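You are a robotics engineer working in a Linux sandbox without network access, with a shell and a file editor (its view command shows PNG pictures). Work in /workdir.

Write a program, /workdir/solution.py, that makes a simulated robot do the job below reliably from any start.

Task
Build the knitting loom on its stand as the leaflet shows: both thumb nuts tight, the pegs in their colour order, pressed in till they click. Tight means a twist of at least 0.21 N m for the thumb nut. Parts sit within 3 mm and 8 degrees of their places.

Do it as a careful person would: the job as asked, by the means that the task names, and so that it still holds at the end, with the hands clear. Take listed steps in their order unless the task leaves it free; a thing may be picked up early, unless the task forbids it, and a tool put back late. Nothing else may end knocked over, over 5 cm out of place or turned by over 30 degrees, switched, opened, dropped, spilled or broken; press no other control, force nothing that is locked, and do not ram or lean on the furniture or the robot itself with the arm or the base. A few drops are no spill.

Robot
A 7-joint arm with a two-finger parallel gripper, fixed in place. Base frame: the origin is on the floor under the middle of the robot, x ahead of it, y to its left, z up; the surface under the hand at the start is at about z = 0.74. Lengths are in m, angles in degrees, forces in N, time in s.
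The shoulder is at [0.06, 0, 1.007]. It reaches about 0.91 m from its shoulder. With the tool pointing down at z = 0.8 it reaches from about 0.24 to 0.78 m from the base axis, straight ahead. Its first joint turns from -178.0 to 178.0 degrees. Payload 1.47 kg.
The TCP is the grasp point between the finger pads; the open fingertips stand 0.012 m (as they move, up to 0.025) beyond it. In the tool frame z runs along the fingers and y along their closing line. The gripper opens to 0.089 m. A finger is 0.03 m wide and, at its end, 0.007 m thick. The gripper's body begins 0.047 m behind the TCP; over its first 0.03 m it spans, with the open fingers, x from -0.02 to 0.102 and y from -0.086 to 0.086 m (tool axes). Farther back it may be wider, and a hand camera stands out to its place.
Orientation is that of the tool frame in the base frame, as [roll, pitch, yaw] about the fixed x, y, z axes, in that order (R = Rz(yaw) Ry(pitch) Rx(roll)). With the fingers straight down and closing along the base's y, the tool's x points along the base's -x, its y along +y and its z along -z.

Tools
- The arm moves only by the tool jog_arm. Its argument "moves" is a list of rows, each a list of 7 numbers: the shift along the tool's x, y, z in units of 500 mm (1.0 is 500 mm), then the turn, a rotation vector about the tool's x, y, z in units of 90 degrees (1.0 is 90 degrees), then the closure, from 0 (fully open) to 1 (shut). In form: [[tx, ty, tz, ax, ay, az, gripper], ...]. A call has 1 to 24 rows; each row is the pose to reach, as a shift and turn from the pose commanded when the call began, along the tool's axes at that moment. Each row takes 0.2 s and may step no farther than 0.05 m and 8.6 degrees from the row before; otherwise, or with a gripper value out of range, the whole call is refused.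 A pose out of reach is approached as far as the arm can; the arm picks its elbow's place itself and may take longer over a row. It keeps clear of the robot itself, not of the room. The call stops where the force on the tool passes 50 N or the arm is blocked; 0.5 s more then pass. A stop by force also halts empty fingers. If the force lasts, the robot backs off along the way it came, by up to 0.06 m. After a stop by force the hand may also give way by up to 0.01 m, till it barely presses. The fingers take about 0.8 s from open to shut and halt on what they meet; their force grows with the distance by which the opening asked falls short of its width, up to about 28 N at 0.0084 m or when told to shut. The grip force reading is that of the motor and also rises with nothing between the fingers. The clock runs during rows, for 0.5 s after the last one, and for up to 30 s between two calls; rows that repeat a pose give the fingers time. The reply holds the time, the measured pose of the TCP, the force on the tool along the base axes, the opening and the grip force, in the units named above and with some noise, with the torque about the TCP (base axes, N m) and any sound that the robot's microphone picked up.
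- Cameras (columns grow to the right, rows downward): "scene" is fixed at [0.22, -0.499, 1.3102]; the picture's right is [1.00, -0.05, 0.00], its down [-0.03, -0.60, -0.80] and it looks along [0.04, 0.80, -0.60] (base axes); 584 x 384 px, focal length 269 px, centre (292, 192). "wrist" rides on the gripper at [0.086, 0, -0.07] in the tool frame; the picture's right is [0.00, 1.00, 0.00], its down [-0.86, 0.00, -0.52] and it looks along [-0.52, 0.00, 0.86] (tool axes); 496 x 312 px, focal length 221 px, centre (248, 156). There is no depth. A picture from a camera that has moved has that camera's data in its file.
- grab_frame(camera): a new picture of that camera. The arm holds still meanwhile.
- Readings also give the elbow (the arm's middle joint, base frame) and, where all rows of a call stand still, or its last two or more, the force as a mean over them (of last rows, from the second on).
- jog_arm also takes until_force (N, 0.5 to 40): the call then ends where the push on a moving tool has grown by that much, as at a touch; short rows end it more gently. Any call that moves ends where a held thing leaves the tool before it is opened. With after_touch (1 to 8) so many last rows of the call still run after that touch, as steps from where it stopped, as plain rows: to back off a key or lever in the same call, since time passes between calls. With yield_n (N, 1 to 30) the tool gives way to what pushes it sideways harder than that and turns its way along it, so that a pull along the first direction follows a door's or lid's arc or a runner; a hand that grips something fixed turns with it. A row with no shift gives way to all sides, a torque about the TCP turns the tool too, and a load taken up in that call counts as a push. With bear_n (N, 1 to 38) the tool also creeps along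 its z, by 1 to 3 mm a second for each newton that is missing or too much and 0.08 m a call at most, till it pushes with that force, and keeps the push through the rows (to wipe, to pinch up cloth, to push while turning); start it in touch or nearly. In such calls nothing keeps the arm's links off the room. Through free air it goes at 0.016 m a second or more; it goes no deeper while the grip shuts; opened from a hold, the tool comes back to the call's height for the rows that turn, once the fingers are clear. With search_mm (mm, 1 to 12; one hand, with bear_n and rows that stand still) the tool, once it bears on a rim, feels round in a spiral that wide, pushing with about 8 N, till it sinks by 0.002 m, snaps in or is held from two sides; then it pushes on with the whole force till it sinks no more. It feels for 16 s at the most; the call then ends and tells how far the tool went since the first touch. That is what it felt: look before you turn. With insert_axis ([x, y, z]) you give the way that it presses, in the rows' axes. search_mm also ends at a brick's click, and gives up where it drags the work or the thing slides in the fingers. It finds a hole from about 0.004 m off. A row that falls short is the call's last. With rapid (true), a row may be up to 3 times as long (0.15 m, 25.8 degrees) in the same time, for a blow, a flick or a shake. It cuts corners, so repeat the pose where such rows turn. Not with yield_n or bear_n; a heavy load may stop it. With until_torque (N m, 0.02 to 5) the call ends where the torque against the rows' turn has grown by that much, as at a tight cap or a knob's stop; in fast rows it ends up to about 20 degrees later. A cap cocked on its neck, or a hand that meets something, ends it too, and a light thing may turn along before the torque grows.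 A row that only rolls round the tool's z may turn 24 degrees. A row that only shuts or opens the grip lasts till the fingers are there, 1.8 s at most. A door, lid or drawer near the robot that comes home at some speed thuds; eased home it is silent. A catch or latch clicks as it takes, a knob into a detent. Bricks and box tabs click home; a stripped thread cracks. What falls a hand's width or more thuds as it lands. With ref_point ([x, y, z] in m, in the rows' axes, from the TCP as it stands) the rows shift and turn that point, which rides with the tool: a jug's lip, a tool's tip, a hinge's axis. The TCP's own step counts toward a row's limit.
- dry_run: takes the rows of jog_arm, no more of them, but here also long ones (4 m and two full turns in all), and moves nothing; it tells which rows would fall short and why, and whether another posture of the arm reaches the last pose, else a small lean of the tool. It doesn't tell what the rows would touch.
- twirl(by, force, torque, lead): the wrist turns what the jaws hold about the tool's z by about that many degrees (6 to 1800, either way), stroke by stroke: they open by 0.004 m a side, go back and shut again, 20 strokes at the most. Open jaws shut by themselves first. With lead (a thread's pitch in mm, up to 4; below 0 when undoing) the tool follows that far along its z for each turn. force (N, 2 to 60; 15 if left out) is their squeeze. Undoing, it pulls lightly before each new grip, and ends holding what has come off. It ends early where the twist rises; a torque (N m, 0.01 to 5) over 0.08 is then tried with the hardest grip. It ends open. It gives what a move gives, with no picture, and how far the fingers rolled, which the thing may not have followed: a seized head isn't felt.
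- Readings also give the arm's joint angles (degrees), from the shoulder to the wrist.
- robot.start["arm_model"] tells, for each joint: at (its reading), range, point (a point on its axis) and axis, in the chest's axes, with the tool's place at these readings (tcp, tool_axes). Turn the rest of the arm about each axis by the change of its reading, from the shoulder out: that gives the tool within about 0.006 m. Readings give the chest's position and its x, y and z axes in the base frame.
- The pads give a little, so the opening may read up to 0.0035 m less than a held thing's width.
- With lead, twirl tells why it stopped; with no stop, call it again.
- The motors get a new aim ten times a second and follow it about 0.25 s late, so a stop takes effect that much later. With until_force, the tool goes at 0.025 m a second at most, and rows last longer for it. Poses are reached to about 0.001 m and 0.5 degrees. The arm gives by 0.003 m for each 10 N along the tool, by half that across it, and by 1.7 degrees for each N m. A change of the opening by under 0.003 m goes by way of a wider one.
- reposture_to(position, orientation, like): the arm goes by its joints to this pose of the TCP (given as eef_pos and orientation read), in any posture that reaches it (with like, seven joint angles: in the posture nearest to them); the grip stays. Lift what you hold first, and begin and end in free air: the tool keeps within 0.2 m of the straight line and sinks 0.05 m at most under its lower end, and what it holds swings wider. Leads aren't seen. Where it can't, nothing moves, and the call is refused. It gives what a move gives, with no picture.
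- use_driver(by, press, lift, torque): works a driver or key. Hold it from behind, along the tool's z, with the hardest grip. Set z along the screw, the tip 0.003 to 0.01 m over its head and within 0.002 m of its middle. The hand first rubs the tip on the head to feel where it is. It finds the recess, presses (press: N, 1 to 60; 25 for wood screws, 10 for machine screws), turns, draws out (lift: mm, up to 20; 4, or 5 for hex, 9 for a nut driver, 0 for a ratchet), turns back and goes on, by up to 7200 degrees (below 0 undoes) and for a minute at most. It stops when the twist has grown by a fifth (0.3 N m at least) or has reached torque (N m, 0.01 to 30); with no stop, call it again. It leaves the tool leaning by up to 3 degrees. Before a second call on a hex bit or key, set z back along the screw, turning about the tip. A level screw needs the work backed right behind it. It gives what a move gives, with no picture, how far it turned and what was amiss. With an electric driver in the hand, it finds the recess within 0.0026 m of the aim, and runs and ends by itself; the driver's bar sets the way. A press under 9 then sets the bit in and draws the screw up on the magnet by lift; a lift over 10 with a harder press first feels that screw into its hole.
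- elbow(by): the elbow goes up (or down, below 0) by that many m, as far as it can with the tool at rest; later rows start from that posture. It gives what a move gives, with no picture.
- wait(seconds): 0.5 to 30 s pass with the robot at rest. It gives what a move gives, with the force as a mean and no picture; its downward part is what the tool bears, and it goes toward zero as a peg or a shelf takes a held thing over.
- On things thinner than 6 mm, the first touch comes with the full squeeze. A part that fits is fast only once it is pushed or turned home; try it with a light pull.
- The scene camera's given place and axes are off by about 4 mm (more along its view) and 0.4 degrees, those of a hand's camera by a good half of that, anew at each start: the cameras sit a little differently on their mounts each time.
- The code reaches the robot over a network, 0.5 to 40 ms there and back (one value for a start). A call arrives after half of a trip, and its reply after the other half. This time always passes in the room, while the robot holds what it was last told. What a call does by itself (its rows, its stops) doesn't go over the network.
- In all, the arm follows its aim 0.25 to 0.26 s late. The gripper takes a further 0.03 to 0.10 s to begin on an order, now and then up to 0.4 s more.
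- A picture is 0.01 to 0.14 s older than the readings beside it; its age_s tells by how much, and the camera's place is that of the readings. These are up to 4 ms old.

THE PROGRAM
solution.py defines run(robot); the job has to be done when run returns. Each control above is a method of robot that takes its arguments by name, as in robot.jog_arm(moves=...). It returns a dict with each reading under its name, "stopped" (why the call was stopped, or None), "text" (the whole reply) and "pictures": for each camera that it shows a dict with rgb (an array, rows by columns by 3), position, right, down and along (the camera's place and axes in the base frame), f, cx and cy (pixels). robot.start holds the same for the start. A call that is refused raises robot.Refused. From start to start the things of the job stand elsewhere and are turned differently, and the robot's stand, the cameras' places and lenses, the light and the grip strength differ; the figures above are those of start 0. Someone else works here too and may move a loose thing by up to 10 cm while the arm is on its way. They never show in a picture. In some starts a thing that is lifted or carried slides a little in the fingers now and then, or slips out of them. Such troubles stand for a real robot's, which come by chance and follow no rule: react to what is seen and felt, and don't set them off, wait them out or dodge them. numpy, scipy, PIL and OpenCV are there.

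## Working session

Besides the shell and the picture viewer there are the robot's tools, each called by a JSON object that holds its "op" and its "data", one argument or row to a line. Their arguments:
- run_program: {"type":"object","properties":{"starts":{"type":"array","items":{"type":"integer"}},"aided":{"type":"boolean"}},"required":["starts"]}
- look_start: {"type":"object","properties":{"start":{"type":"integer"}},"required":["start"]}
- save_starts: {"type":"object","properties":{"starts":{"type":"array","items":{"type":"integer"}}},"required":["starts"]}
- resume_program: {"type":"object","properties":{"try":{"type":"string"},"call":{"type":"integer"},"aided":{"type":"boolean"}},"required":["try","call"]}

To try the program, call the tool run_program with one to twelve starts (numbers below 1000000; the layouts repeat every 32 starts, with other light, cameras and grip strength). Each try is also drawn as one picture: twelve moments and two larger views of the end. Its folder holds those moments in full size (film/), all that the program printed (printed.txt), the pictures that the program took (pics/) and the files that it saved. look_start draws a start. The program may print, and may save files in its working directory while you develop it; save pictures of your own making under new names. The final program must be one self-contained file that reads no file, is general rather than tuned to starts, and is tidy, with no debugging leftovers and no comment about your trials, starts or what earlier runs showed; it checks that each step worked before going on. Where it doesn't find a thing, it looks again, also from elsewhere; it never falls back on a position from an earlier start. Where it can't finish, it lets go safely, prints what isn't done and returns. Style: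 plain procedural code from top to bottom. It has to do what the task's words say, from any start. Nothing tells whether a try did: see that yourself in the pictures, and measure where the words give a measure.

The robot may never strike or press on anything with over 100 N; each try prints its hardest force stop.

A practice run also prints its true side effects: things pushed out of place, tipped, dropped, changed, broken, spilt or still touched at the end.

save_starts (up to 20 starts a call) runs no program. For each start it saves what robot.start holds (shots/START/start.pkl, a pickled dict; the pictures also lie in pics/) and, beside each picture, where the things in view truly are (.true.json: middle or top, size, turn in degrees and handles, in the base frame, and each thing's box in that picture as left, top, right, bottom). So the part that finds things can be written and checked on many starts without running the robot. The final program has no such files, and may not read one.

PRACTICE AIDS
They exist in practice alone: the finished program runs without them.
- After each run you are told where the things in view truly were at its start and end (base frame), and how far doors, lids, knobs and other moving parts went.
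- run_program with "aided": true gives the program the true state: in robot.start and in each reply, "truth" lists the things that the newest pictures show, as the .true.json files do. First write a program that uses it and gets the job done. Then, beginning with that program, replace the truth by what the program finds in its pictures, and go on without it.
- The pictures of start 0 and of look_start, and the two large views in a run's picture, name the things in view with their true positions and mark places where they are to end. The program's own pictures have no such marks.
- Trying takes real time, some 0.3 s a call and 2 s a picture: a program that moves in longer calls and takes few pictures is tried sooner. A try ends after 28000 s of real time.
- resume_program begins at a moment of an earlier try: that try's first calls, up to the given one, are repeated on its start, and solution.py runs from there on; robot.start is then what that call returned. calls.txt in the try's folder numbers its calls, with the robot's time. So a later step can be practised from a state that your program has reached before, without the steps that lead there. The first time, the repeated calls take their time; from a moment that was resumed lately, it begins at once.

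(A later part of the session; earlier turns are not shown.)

View /workdir/v/a.png

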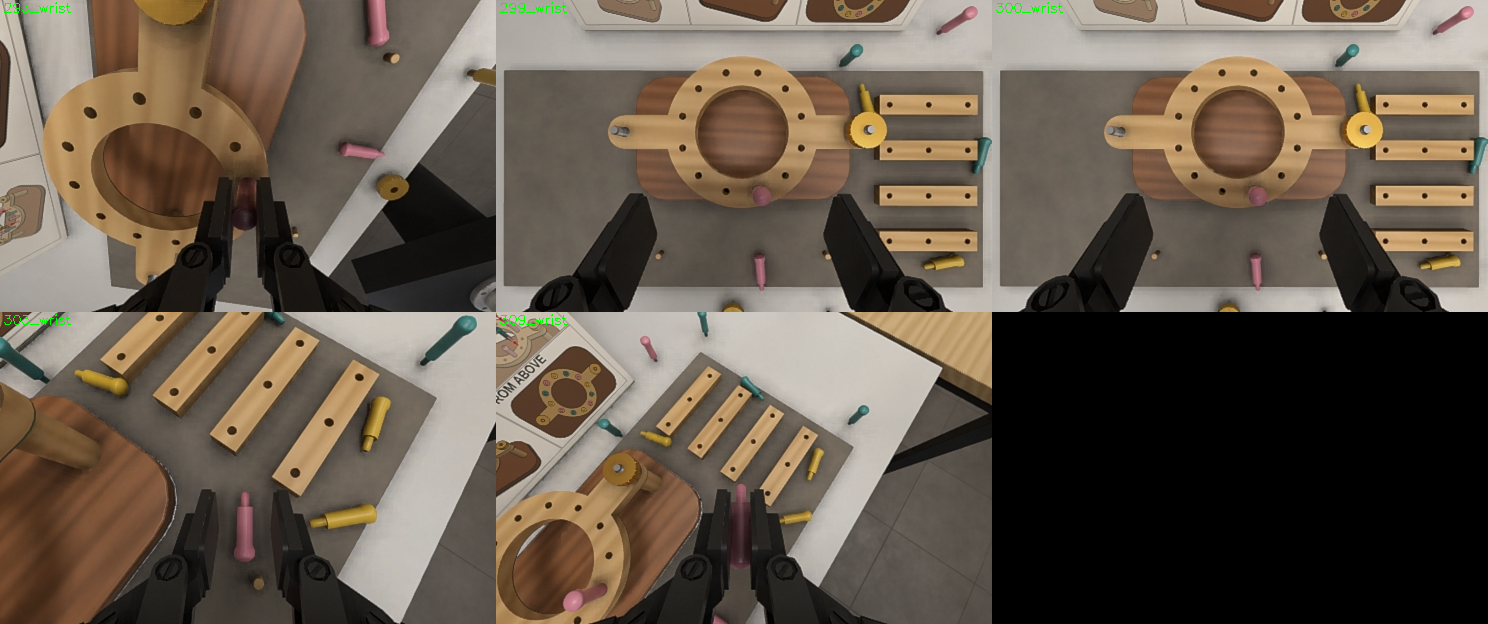

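```bash
cd /workdir && ls && cat k_arm.py
```

```text
dir.txt
geo.py
k_arm.py
k_find0.py
k_see.py
k_t.py
lib0.py
mont.py
pics
runs
shots
solution.py
start0
t1.py
t2.py
t3.py
t4.py
t5.py
tab.py
tab2.py
v
import numpy as np, cv2, time, pickle
from scipy.spatial.transform import Rotation
UP=np.array([0,0,1.])
ARM={}
def unit(v):
    v=np.asarray(v,float); return v/np.linalg.norm(v,axis=-1,keepdims=True)
def turn(axis,deg):
    return Rotation.from_rotvec(np.radians(np.asarray(deg,float))[...,None]*np.asarray(axis,float)).as_matrix()
def learn_arm(start):
    m=start['arm_model']; chest=np.array(start['chest position'])
    ARM.update(at=np.array(m['at']),limits=np.array(m['range']),points=np.array(m['point'])+chest,axes=unit(m['axis']),
               tcp=np.array(m['tcp'])+chest,frame=np.array(m['tool_axes']).T)
def forward(q):
    """Tool places, tool axes, joint points and joint axes for rows of joint angles."""
    n=len(q); R=np.tile(np.eye(3),(n,1,1)); t=np.zeros((n,3)); pts=[];axs=[]
    for j in range(7):
        a,c=ARM['axes'][j],ARM['points'][j]
        pts.append(R@c+t); axs.append(R@a)
        R=R@turn(a,q[:,j]-ARM['at'][j]); t=pts[-1]-R@c
    return R@ARM['tcp']+t,R@ARM['frame'],np.stack(pts,1),np.stack(axs,1)
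def solve(p,R,q,steps=40,bias=0.1):
    q=np.array(q,float); lo,hi=ARM['limits'][:,0]+4,ARM['limits'][:,1]-4
    for k in range(steps+1):
        fp,fR,pts,axs=forward(q)
        e=np.hstack([p-fp,0.3*Rotation.from_matrix(R@fR.transpose(0,2,1)).as_rotvec()])
        if k==steps: break
        J=np.concatenate([np.cross(axs,fp[:,None]-pts),0.3*axs],2)
        pull=np.zeros_like(q); pull[:,2]=-np.radians(q[:,2])*bias*(k<steps-8)
        rest=e-np.einsum('nji,nj->ni',J,pull)
        dq=pull+(J@np.linalg.solve(J.transpose(0,2,1)@J+4e-4*np.eye(6),rest[...,None]))[...,0]
        dq*=np.minimum(1,0.4/(np.abs(dq).max(1,keepdims=True)+1e-9))
        q=q+np.degrees(dq); q[:,6]=(q[:,6]+180)%360-180
        q[:,:6]=np.clip(q[:,:6],lo[:6],hi[:6])
    return q,(np.linalg.norm(e,axis=1)<0.001)&(np.abs(q[:,6])<hi[6])
def posture(p,R):
    p=np.atleast_2d(p); R=np.reshape(R,(-1,3,3))
    w=p-0.25*R[:,:,2]-ARM['points'][0]
    q=np.tile([0,20,0,90,0,70,0.],(len(p),1)); q[:,0]=np.degrees(np.arctan2(w[:,1],w[:,0]))
    fR=forward(q)[1]
    q[:,6]=np.degrees(np.arctan2((fR[:,:,1]*R[:,:,0]).sum(1)-(fR[:,:,0]*R[:,:,1]).sum(1),(fR[:,:,0]*R[:,:,0]).sum(1)+(fR[:,:,1]*R[:,:,1]).sum(1)))
    return solve(p,R,q)
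def tool(side,lean=0.,toward=0.):
    """camera on azimuth `side`; fingers lean by `lean` toward azimuth `toward`"""
    ax=np.array([np.sin(np.radians(toward)),-np.cos(np.radians(toward)),0])
    return turn(ax,lean)@turn(UP,side)@np.diag([1.,-1,-1])
NOW={}
def note(r,aimed=False):
    NOW.update(r=r,p=np.array(r['eef_pos']),R=Rotation.from_euler('xyz',r['orientation'],degrees=True).as_matrix(),q=np.array(r['joint angles']))
    if not aimed: NOW.update(aim_p=NOW['p'],aim_R=NOW['R'])
    return r
def move(robot,p,R=None,grip=None,step=0.04,hold=1,**kw):
    if grip is not None: NOW['grip']=grip
    R=NOW['aim_R'] if R is None else R; p=np.array(p,float)
    while True:
        p0,R0=NOW['aim_p'],NOW['aim_R']
        d=R0.T@(p-p0); w=Rotation.from_matrix(R0.T@R).as_rotvec(degrees=True)
        n=max(1,int(np.ceil(max(np.linalg.norm(d)/step,np.linalg.norm(w)/8)))); m=min(n,24-hold)
        rows=[[*(d*k/n/0.5),*(w*k/n/90),NOW['grip']] for k in list(range(1,m+1))+[m]*hold]
        r=robot.jog_arm(moves=np.array(rows).tolist(),**kw)
        NOW.update(aim_p=p0+R0@d*m/n,aim_R=R0@Rotation.from_rotvec(w*m/n,degrees=True).as_matrix())
        bad=bool(r['stopped']) or 'out of reach' in r['text']
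        note(r,not bad)
        if m==n or bad: return r
def goto(robot,p,R):
    q,ok=posture(p,R)
    r=robot.reposture_to(position=[float(x) for x in p],orientation=Rotation.from_matrix(R).as_euler('xyz',degrees=True).tolist(),like=q[0].tolist())
    note(r); NOW.update(aim_p=np.array(p,float),aim_R=R,like=q[0],ok=ok[0]); return r
def snap(robot,name,cam='wrist'):
    r=robot.grab_frame(camera=cam); c=r['pictures'][cam]
    pickle.dump({'c':c,'r':{k:v for k,v in r.items() if k!='pictures'}},open(name+'.pkl','wb'))
    return r
np.set_printoptions(suppress=True,linewidth=200)
def log(*a):
    with open('log.txt','a') as f: print(*a,file=f)
def err(tag):
    r=NOW['r']
    log(tag,'t',r['time_s'],'dp',((NOW['p']-NOW['aim_p'])*1000).round(1),'dR',Rotation.from_matrix(NOW['R']@NOW['aim_R'].T).as_rotvec(degrees=True).round(2),'q',NOW['q'],'F',r['ft_force'],'w',r['gripper_width'],r['grip_force'],r['stopped'])
```

```bash
cd /workdir && cat k_find0.py k_see.py k_t.py tab.py mont.py t3.py t5.py
```

```text
CAM_AT=np.array([0.086,0,-0.07]); CAM_AXES=np.array([[0,1,0],[-0.8556,0,-0.5177],[-0.5177,0,0.8556]])
def proj(c,P):
    q=np.asarray(P)-c['position']; z=np.maximum(q@c['along'],1e-3)
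    return np.stack([c['cx']+c['f']*(q@c['right'])/z,c['cy']+c['f']*(q@c['down'])/z],-1)
def rough_stand(c):
    xs=np.arange(-0.3,1.0,0.004); ys=np.arange(-0.8,0.9,0.004)
    X,Y=np.meshgrid(xs,ys,indexing='ij'); P=np.stack([X,Y,X*0+0.768],-1)
    uv=np.clip(proj(c,P),-9,2000).astype(np.float32)
    f=cv2.remap(c['rgb'],uv[...,0],uv[...,1],cv2.INTER_LINEAR).astype(float)+4; rg=np.log(f[...,0]/f[...,1]); gb=np.log(f[...,1]/f[...,2])
    F=c['rgb'].astype(float)+4; rg-=np.median(np.log(F[...,0]/F[...,1])); gb-=np.median(np.log(F[...,1]/F[...,2]))
    m=((rg>0.19)&(rg>0.9*gb)&(f[...,0]>50)).astype(np.uint8)
    m=cv2.morphologyEx(m,cv2.MORPH_CLOSE,np.ones((3,3),np.uint8));m=cv2.morphologyEx(m,cv2.MORPH_OPEN,np.ones((7,7),np.uint8))
    res=[]
    for k in cv2.findContours(m,cv2.RETR_EXTERNAL,cv2.CHAIN_APPROX_NONE)[0]:
        (a,b),(w,h),an=cv2.minAreaRect(k)
        if w<h: w,h,an=h,w,an+90
        res.append((abs(w*.004-.26)+abs(h*.004-.15),xs[0]+b*.004,ys[0]+a*.004,90-an))
    _,x,y,yaw=min(res); B=turn(UP,yaw)
    if B[:2,1]@[x,y]<0: B=turn(UP,yaw+180)
    return np.array([x,y,0]),B
def view_pose(target,dist,side,slants=(0,10,20,30,40,50)):
    out=np.degrees(np.arctan2(target[1],target[0]-0.06))
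    for s in slants:
        R=turn([np.sin(np.radians(out)),-np.cos(np.radians(out)),0],s)@tool(side,31.17,side)
        p=target-R@CAM_AXES[2]*dist-R@CAM_AT
        if posture(p,R)[1][0]: return p,R
from scipy.optimize import least_squares
from scipy import ndimage
def cast(c,uv):
    uv=np.asarray(uv,float)
    return unit(c['along']+(uv[...,:1]-c['cx'])/c['f']*c['right']+(uv[...,1:]-c['cy'])/c['f']*c['down'])
def on_plane(c,uv,z):
    d=cast(c,uv); return c['position']+d*((z-c['position'][2])/d[...,2])[...,None]
def sample(img,uv):
    uv=np.clip(uv,-9,9999).astype(np.float32); sh=uv.shape[:-1]
    uv=uv.reshape(-1,sh[-1],2)
    return cv2.remap(img,uv[...,0],uv[...,1],cv2.INTER_LINEAR).reshape(sh+img.shape[2:])
def dark_holes(c,centre,half,radius=0.003,res=0.0005):
    g=np.arange(-half,half,res); P=np.stack(np.broadcast_arrays(centre[0]+g[None],centre[1]+g[:,None],centre[2]),-1)
    im=sample(c['rgb'].astype(np.float32),proj(c,P)); red=im[...,0]
    k=int(2.3*radius/res); r=np.hypot(*np.mgrid[-k:k+1,-k:k+1])*res
    T=np.clip((r-radius)/0.001+0.5,0,1).astype(np.float32)
    s=np.pad(cv2.matchTemplate(red,T,cv2.TM_CCOEFF_NORMED),k)
    out=[]
    for i,j in zip(*np.nonzero((s>0.7)&(s==cv2.dilate(s,np.ones((k,k)))))):
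        w=red[i-k:i+k+1,j-k:j+k+1]; rim=(r>1.6*radius)&(r<2.1*radius)
        hi=np.median(w[rim]); lo=np.median(w[r<0.5*radius])
        if lo>0.62*hi or w[rim].min()<0.65*hi: continue
        m=np.clip((0.8*hi+0.2*lo-w)/(0.5*(hi-lo)),0,1)*(r<1.7*radius)
        out.append([*(P[i-k:i+k+1,j-k:j+k+1]*m[...,None]).sum((0,1))/m.sum(),np.sqrt(m.sum()/np.pi)*res])
    return np.array(out).reshape(-1,4)
def mounted(c,x):
    A=np.array([c['right'],c['down'],c['along']]); A2=Rotation.from_rotvec(x[3:6]).as_matrix()@A
    return dict(c,position=c['position']+x[:3]@A,right=A2[0],down=A2[1],along=A2[2])
def tipz(w): return 0.012+np.sqrt(0.055**2-(0.035465-(0.0888-w)/2)**2)-0.042039
def G(w): return 1-w/0.0888
def settle(robot,p,tol=0.0006,n=4,w=(1,1,.5)):
    for k in range(n):
        e=p-NOW['p']
        if np.linalg.norm(e*w)<tol: break
        move(robot,NOW['aim_p']+0.6*e,hold=0)
def st(tag):
    r=NOW['r']; extra=[l for l in r['text'].split('\n') if l.split(':')[0] not in('time_s','eef_pos','orientation','ft_force','moment','gripper_width','grip_force','joint angles','elbow','chest position','chest axes') and 'joints allow' not in l]
    log(tag,r['time_s'],NOW['p'],'F',r['ft_force'],'M',r['moment'],'w',r['gripper_width'],r['grip_force'],extra)
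def grab(robot,pt,R,wopen,w):
    p=np.array(pt)-R[:,2]*tipz(w)
    goto(robot,np.array([p[0],p[1],0.93]),R); move(robot,p+[0,0,0.05],grip=G(wopen)); move(robot,p+[0,0,0.01]); settle(robot,p+[0,0,0.01]); move(robot,p); settle(robot,p); st('at')
    move(robot,NOW['aim_p'],grip=1.0,hold=2); st('shut'); got=NOW['p'].copy()
    move(robot,np.array([p[0],p[1],0.94])); st('lift'); return got
def lower(robot,p,dz,f,**kw):
    goto(robot,np.array([p[0],p[1],0.95]),kw.pop('R',NOW['aim_R'])); move(robot,p); settle(robot,p); st('over')
    move(robot,NOW['aim_p']-[0,0,dz],step=0.01,until_force=f,hold=0); st('down')
def release(robot,w):
    move(robot,NOW['aim_p'],grip=G(w),hold=1); st('open'); move(robot,np.r_[NOW['aim_p'][:2],0.95])
O=np.array([0.5219+0.03536,0.2460+0.03536,0]); U=np.array([.70711,-.70711,0]); V=np.array([.70711,.70711,0])
X=np.r_[.00169,.00071,.00165,np.radians([.145,-.217,.043])]
def begin(robot,g):
    learn_arm(pickle.load(open('/workdir/shots/0/start.pkl','rb')) if 'arm_model' not in robot.start else robot.start); note(robot.wait(seconds=0.5)); NOW['grip']=g
def ringholes(robot):
    goto(robot,*view_pose(np.array([0.557,0.283,0.836])-0.02*V,0.2,45))
    c=mounted(snap(robot,'ring')['pictures']['wrist'],X); H=dark_holes(c,np.array([0.557,0.283,0.836]),0.08)[:,:3]
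    f=lambda x:np.stack([x[0]+0.055*np.cos(x[2]+np.radians(15+30*np.arange(12))),x[1]+0.055*np.sin(x[2]+np.radians(15+30*np.arange(12))),np.full(12,0.836)],1)
    r=least_squares(lambda x:np.linalg.norm(H[:,None]-f(x),axis=2).min(1),[0.557,0.283,-np.pi/4]); log('ring',len(H),r.x,r.fun.max())
    return f(r.x)
HOLES=np.array([[0.182+0.048*i,-0.075+0.056*j,0] for i in range(3) for j in range(4)])
def calib(robot):
    global X
    o=np.array([0.522,0.246,0.762]); mid=o+0.23*U+0.01*V; C=[]
    for side,lean in ((45,31),(-50,0),(120,0),(10,5)):
        R=tool(side,lean,side); goto(robot,mid-R@CAM_AXES[2]*0.24-R@CAM_AT,R); C.append(snap(robot,f'c{len(C)}')['pictures']['wrist'])
    obs=[]
    for k,c in enumerate(C):
        for h in dark_holes(c,mid,0.12):
            e=np.linalg.norm(o+HOLES@turn(UP,-45).T-h[:3],axis=1)
            if e.min()<0.008: obs.append((k,e.argmin(),proj(c,h[:3])))
    def res(x):
        P=HOLES@turn(UP,x[9]).T+x[6:9]; cs=[mounted(c,x) for c in C]
        return np.concatenate([proj(cs[k],P[j])-uv for k,j,uv in obs])
    r=least_squares(res,np.r_[np.zeros(6),o,-45],loss='soft_l1',f_scale=0.3); X=r.x
    log('rms',len(obs),np.sqrt(np.mean(r.fun**2)),X[:3]*1000,np.degrees(X[3:6]),X[6:], np.sqrt(np.diag(np.linalg.inv(r.jac.T@r.jac)))*150)
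import json,pickle,numpy as np,sys
def truth(i):
    out={}
    for c in ('scene','wrist'):
        for t in json.load(open(f'shots/{i}/pics/000_{c}.true.json'))['things']:
            out[(t['name'],tuple(t['centre']))]=t
    return list(out.values())
if __name__=='__main__':
  for i in map(int,sys.argv[1:]):
    d=pickle.load(open(f'shots/{i}/start.pkl','rb'))
    print(i,d['eef_pos'],d['chest position'],d['arm_model']['point'][0],d['pictures']['scene']['position'],d['pictures']['scene']['f'],d['pictures']['wrist']['f'])
    for t in sorted(truth(i),key=lambda t:t['name']):
        print('   ',t['name'],t['centre'],t['size'],t['yaw'],t['tilt'],t['foot_top_z'],{k:v for k,v in t.items() if k not in('name','centre','size','yaw','tilt','foot_top_z','box')})
import cv2,numpy as np,sys
# mont.py out scale cols files...
out,s,cols=sys.argv[1],float(sys.argv[2]),int(sys.argv[3])
ims=[cv2.imread(f) for f in sys.argv[4:]]
h=max(i.shape[0] for i in ims);w=max(i.shape[1] for i in ims)
o=[]
for f,i in zip(sys.argv[4:],ims):
    i=cv2.copyMakeBorder(i,0,h-i.shape[0],0,w-i.shape[1],0)
    i=cv2.resize(i,None,fx=s,fy=s,interpolation=cv2.INTER_CUBIC if s>=1 else cv2.INTER_AREA)
    cv2.putText(i,f.split('/')[-1][:-4],(3,12),0,0.45,(0,255,0),1); o.append(i)
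while len(o)%cols: o.append(o[0]*0)
cv2.imwrite(out,np.vstack([np.hstack(o[k:k+cols]) for k in range(0,len(o),cols)]))
exec(open('k_arm.py').read());exec(open('k_find0.py').read());exec(open('k_see.py').read())
import glob,sys
HOLES=np.array([[0.182+0.048*i,-0.075+0.056*j,0.762] for i in range(3) for j in range(4)])
def calib(D,x0):
    obs=[]
    for k,d in enumerate(D):
        o=np.array([x0[0],x0[1],0]);B=turn(UP,x0[2])
        for h in dark_holes(d['c'],o+B@[0.24,0,0.762],0.15):
            e=np.linalg.norm(o+HOLES@B.T-h[:3],axis=1)
            if e.min()<0.008: obs.append((k,e.argmin(),proj(d['c'],h[:3])))
    def res(x):
        P=HOLES@turn(UP,x[8]).T+[x[6],x[7],0]; cs=[mounted(d['c'],x) for d in D]
        return np.concatenate([proj(cs[k],P[j])-uv for k,j,uv in obs])
    r=least_squares(res,np.r_[np.zeros(6),x0],loss='soft_l1',f_scale=0.3); x=r.x
    print('rms',np.sqrt(np.mean(r.fun**2)),x[:3]*1000,np.degrees(x[3:6]),x[6:])
    return [mounted(d['c'],x) for d in D],np.array([x[6],x[7],0]),turn(UP,x[8])
def ortho(c,o,B,u0,u1,v0,v1,z,res):
    U,V=np.meshgrid(np.arange(u0,u1,res),np.arange(v1,v0,-res))
    im=sample(c['rgb'],proj(c,o+np.stack([U,V,U*0+z],-1)@B.T))[...,::-1].copy()
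    for u in np.arange(np.ceil(u0*100),u1*100):
        x=int(round((u/100-u0)/res)); cv2.line(im,(x,0),(x,8),(0,255,0)); 
        if u%2==0: cv2.putText(im,str(int(u*10)),(x-10,20),0,0.35,(0,255,0))
    for v in np.arange(np.ceil(v0*100),v1*100):
        y=int(round((v1-v/100)/res)); cv2.line(im,(0,y),(8,y),(0,255,0))
        if v%2==0: cv2.putText(im,str(int(v*10)),(10,y+4),0,0.35,(0,255,0))
    return im
if __name__=='__main__':
  for st,x0 in {0:(.522,.246,-45),10:(.522,.458,-45),25:(.593,.105,-90),27:(.557,.281,-45)}.items():
    D=[pickle.load(open(f,'rb')) for f in sorted(glob.glob(f'runs/006_start{st}/a*.pkl'))]
    C,o,B=calib(D,x0)
    if st==10:
        a=ortho(C[0],o,B,0.05,0.35,-0.15,0.15,0.762,0.0005); b=ortho(C[7],o,B,-0.15,0.15,-0.15,0.15,0.769,0.0005); c=ortho(C[9],o,B,-0.45,-0.15,-0.2,0.1,0.763,0.0005)
        cv2.imwrite('v/a.png',np.hstack([x[:600,:600] for x in (a,b,c)]))
        # triangulate rod tops / pins by hand-picked pixels
        def tri(*obs):
            A=np.zeros((3,3));bb=np.zeros(3)
            for k,uv in obs:
                d=cast(C[k],uv);M=np.eye(3)-np.outer(d,d);A+=M;bb+=M@C[k]['position']
            return ((np.linalg.solve(A,bb)-o)@B*1000).round(1)
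        print('rodtop R',tri((0,(97,78)),(7,(1850-1488,467-312)),(4,(216,566-312))))
        print('rodfoot R',tri((0,(154,107)),(7,(1815-1488,467-312)),(4,(224,534-312))))
        print('pin R',tri((1,(832-496,285)),(6,(1260-992,423-312)),(5,(607-496,402-312))))
        print('pin L',tri((7,(1657-1488,576-312)),(8,(285,735-624))))
exec(open('t3.py').read().split("if __name__")[0])
def crop(c,P,half=0.03,n=330):
    P=np.array(P); z=unit(P-c['position']); x=unit(np.cross(c['down'],z)); y=np.cross(z,x); g=np.linspace(-half,half,n)
    uv=np.clip(proj(c,P+g[None,:,None]*x+g[:,None,None]*y),-9,999).astype(np.float32)
    im=cv2.remap(c['rgb'],uv[...,0],uv[...,1],cv2.INTER_CUBIC)[...,::-1].copy()
    for k in range(7): cv2.line(im,(k*n//6,0),(k*n//6,8),(0,255,0)); cv2.line(im,(0,k*n//6),(8,k*n//6),(0,255,0))
    return im
if __name__=='__main__':
  L=lambda f:pickle.load(open(f,'rb'))['c']
  a=[crop(L('runs/009_start0/s1c.pkl'),[0.671,0.175,0.756]),crop(L('runs/009_start0/s0.pkl'),[0.3877,0.1313,0.92]),crop(L('runs/009_start0/s0c.pkl'),[0.483,0.355,0.85]),crop(L('runs/006_start25/a08.pkl'),[0.44,0.229,0.753]),crop(L('runs/006_start25/a09.pkl'),[0.44,0.229,0.753])]
  b=[crop(L('runs/008_start0/s1b.pkl'),[0.7,0.205,0.755]),crop(L('runs/008_start0/s1b.pkl'),[0.719,0.261,0.763]),crop(L('runs/008_start0/rb.pkl'),[0.454,0.147,0.755]),crop(L('runs/008_start0/rb.pkl'),[0.387,0.13,0.747]),crop(L('runs/006_start25/a06.pkl'),[0.415,-0.025,0.749])]
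  cv2.imwrite('v/a.png',np.vstack([np.hstack(a),np.hstack(b)]))
```

View /workdir/start0/pics/000_scene.png

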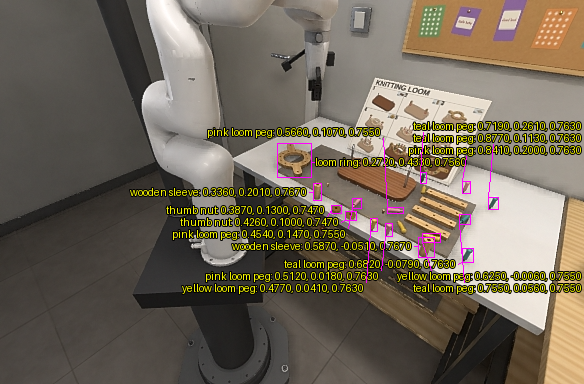

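```bash
cd /workdir && python3 mont.py v/a.png 0.8 4 runs/006_start10/pics/*wrist*.png; ls runs/006_start10 runs/006_start10/pics | head -70; python3 tab.py 3; cat shots/0/pics/000_scene.true.json | head -c 1500
```

```text
runs/006_start10:
a00.pkl
a01.pkl
a02.pkl
a03.pkl
a04.pkl
a05.pkl
a06.pkl
a07.pkl
a08.pkl
a09.pkl
a10.pkl
calls.txt
film
film.png
leaf.pkl
log.txt
pics
printed.txt
solution.py

runs/006_start10/pics:
000_scene.json
000_scene.png
000_wrist.json
000_wrist.png
002_wrist.json
002_wrist.png
005_wrist.json
005_wrist.png
007_wrist.json
007_wrist.png
009_wrist.json
009_wrist.png
012_wrist.json
012_wrist.png
014_wrist.json
014_wrist.png
017_wrist.json
017_wrist.png
019_wrist.json
019_wrist.png
021_wrist.json
021_wrist.png
024_wrist.json
024_wrist.png
026_wrist.json
026_wrist.png
028_wrist.json
028_wrist.png
3 [0.4463, 0.1222, 0.993] [-0.0001, 0.0001, 1.007] [0.06, 0.0, 0.0] [0.3997 0.6494 1.47  ] 224.5 221.2
    loom ring [0.246, 0.593, 0.756] [0.239, 0.139, 0.014] -173.0 0 [0.749, 0.763] {}
    pink loom peg [0.524, 0.182, 0.755] [0.014, 0.014, 0.047] -133.0 87 [0.747, 0.763] {}
    pink loom peg [0.647, 0.074, 0.763] [0.014, 0.014, 0.047] 98.0 0 [0.74, 0.787] {}
    pink loom peg [0.663, 0.127, 0.763] [0.014, 0.014, 0.047] 158.0 0 [0.74, 0.787] {}
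    pink loom peg [0.587, 0.102, 0.754] [0.014, 0.014, 0.047] 68.0 90 [0.748, 0.761] {}
    teal loom peg [0.604, 0.049, 0.763] [0.014, 0.014, 0.047] 130.0 0 [0.74, 0.787] {}
    teal loom peg [0.605, 0.286, 0.774] [0.014, 0.014, 0.047] 0.0 0 [0.751, 0.798] {}
    teal loom peg [0.71, 0.205, 0.754] [0.014, 0.014, 0.047] -137.0 85 [0.745, 0.763] {}
    teal loom peg [0.426, 0.179, 0.763] [0.014, 0.014, 0.047] -156.0 0 [0.74, 0.787] {}
    thumb nut [0.352, 0.236, 0.747] [0.028, 0.028, 0.014] 27.0 0 [0.74, 0.754] {}
    thumb nut [0.425, 0.26, 0.756] [0.028, 0.028, 0.014] 22.0 0 [0.749, 0.763] {}
    wooden sleeve [0.319, 0.443, 0.776] [0.02, 0.02, 0.055] -19.0 0 [0.749, 0.804] {}
    wooden sleeve [0.49, 0.103, 0.767] [0.02, 0.02, 0.055] -175.0 0 [0.74, 0.795] {}
    yellow loom peg [0.498, 0.264, 0.755] [0.014, 0.014, 0.047] -102.0 87 [0.747, 0.763] {}
    yellow loom peg [0.678, 0.343, 0.754] [0.014, 0.014, 0.047] 122.0 90 [0.748, 0.761] {}
    yellow loom peg [0.538, 0.061, 0.746] [0.014, 0.014, 0.047] -129.0 87 [0.735, 0.757] {}
{"time_s": 0.0, "things": [{"name": "loom ring", "centre": [0.272, 0.433, 0.756], "size": [0.239, 0.139, 0.014], "yaw": -85.0, "tilt": 0, "foot_top_z": [0.749, 0.763], "box": [277, 143, 311, 177]}, {"name": "wooden sleeve", "centre": [0.336, 0.201, 0.767], "size": [0.02, 0.02, 0.055], "yaw": 173.0, "tilt": 0, "foot_top_z": [0.74, 0.795], "box": [313, 183, 321, 200]}, {"name": "wooden sleeve", "centre": [0.587, -0.051, 0.767], "size": [0.02, 0.02, 0.055], "yaw": 71.0, "tilt": 0, "foot_top_z": [0.74, 0.795], "box": [418, 237, 434, 257]}, {"name": "thumb nut", "centre": [0.387, 0.13, 0.747], "size": [0.028, 0.028, 0.014], "yaw": -67.0, "tilt": 0, "foot_top_z": [0.74, 0.754], "box": [331, 205, 341, 213]}, {"name": "thumb nut", "centre": [0.426, 0.1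, 0.747], "size": [0.028, 0.028, 0.014], "yaw": -153.0, "tilt": 0, "foot_top_z": [0.74, 0.754], "box": [345, 211, 356, 220]}, {"name": "pink loom peg", "centre": [0.841, 0.2, 0.763], "size": [0.014, 0.014, 0.047], "yaw": -122.0, "tilt": 0, "foot_top_z": [0.74, 0.787], "box": [462, 181, 470, 193]}, {"name": "teal loom peg", "centre": [0.682, -0.079, 0.763], "size": [0.014, 0.014, 0.047], "yaw": 102.0, "tilt": 0, "foot_top_z": [0.74, 0.787], "box": [462, 248, 473, 262]}, {"name": "yellow loom peg", "centre": [0.625, -0.006, 0.755], "size": [0.014, 0.014, 0.047], "yaw": 58.0, "tilt": 87, "foot_top_z": [0.747, 0.763], "box": [422, 233, 440, 242]}, {"name": "pink loom peg", "centre": [0.512, 0.018, 0.763], "size": [0.014, 0.014, 0.047], "yaw
```

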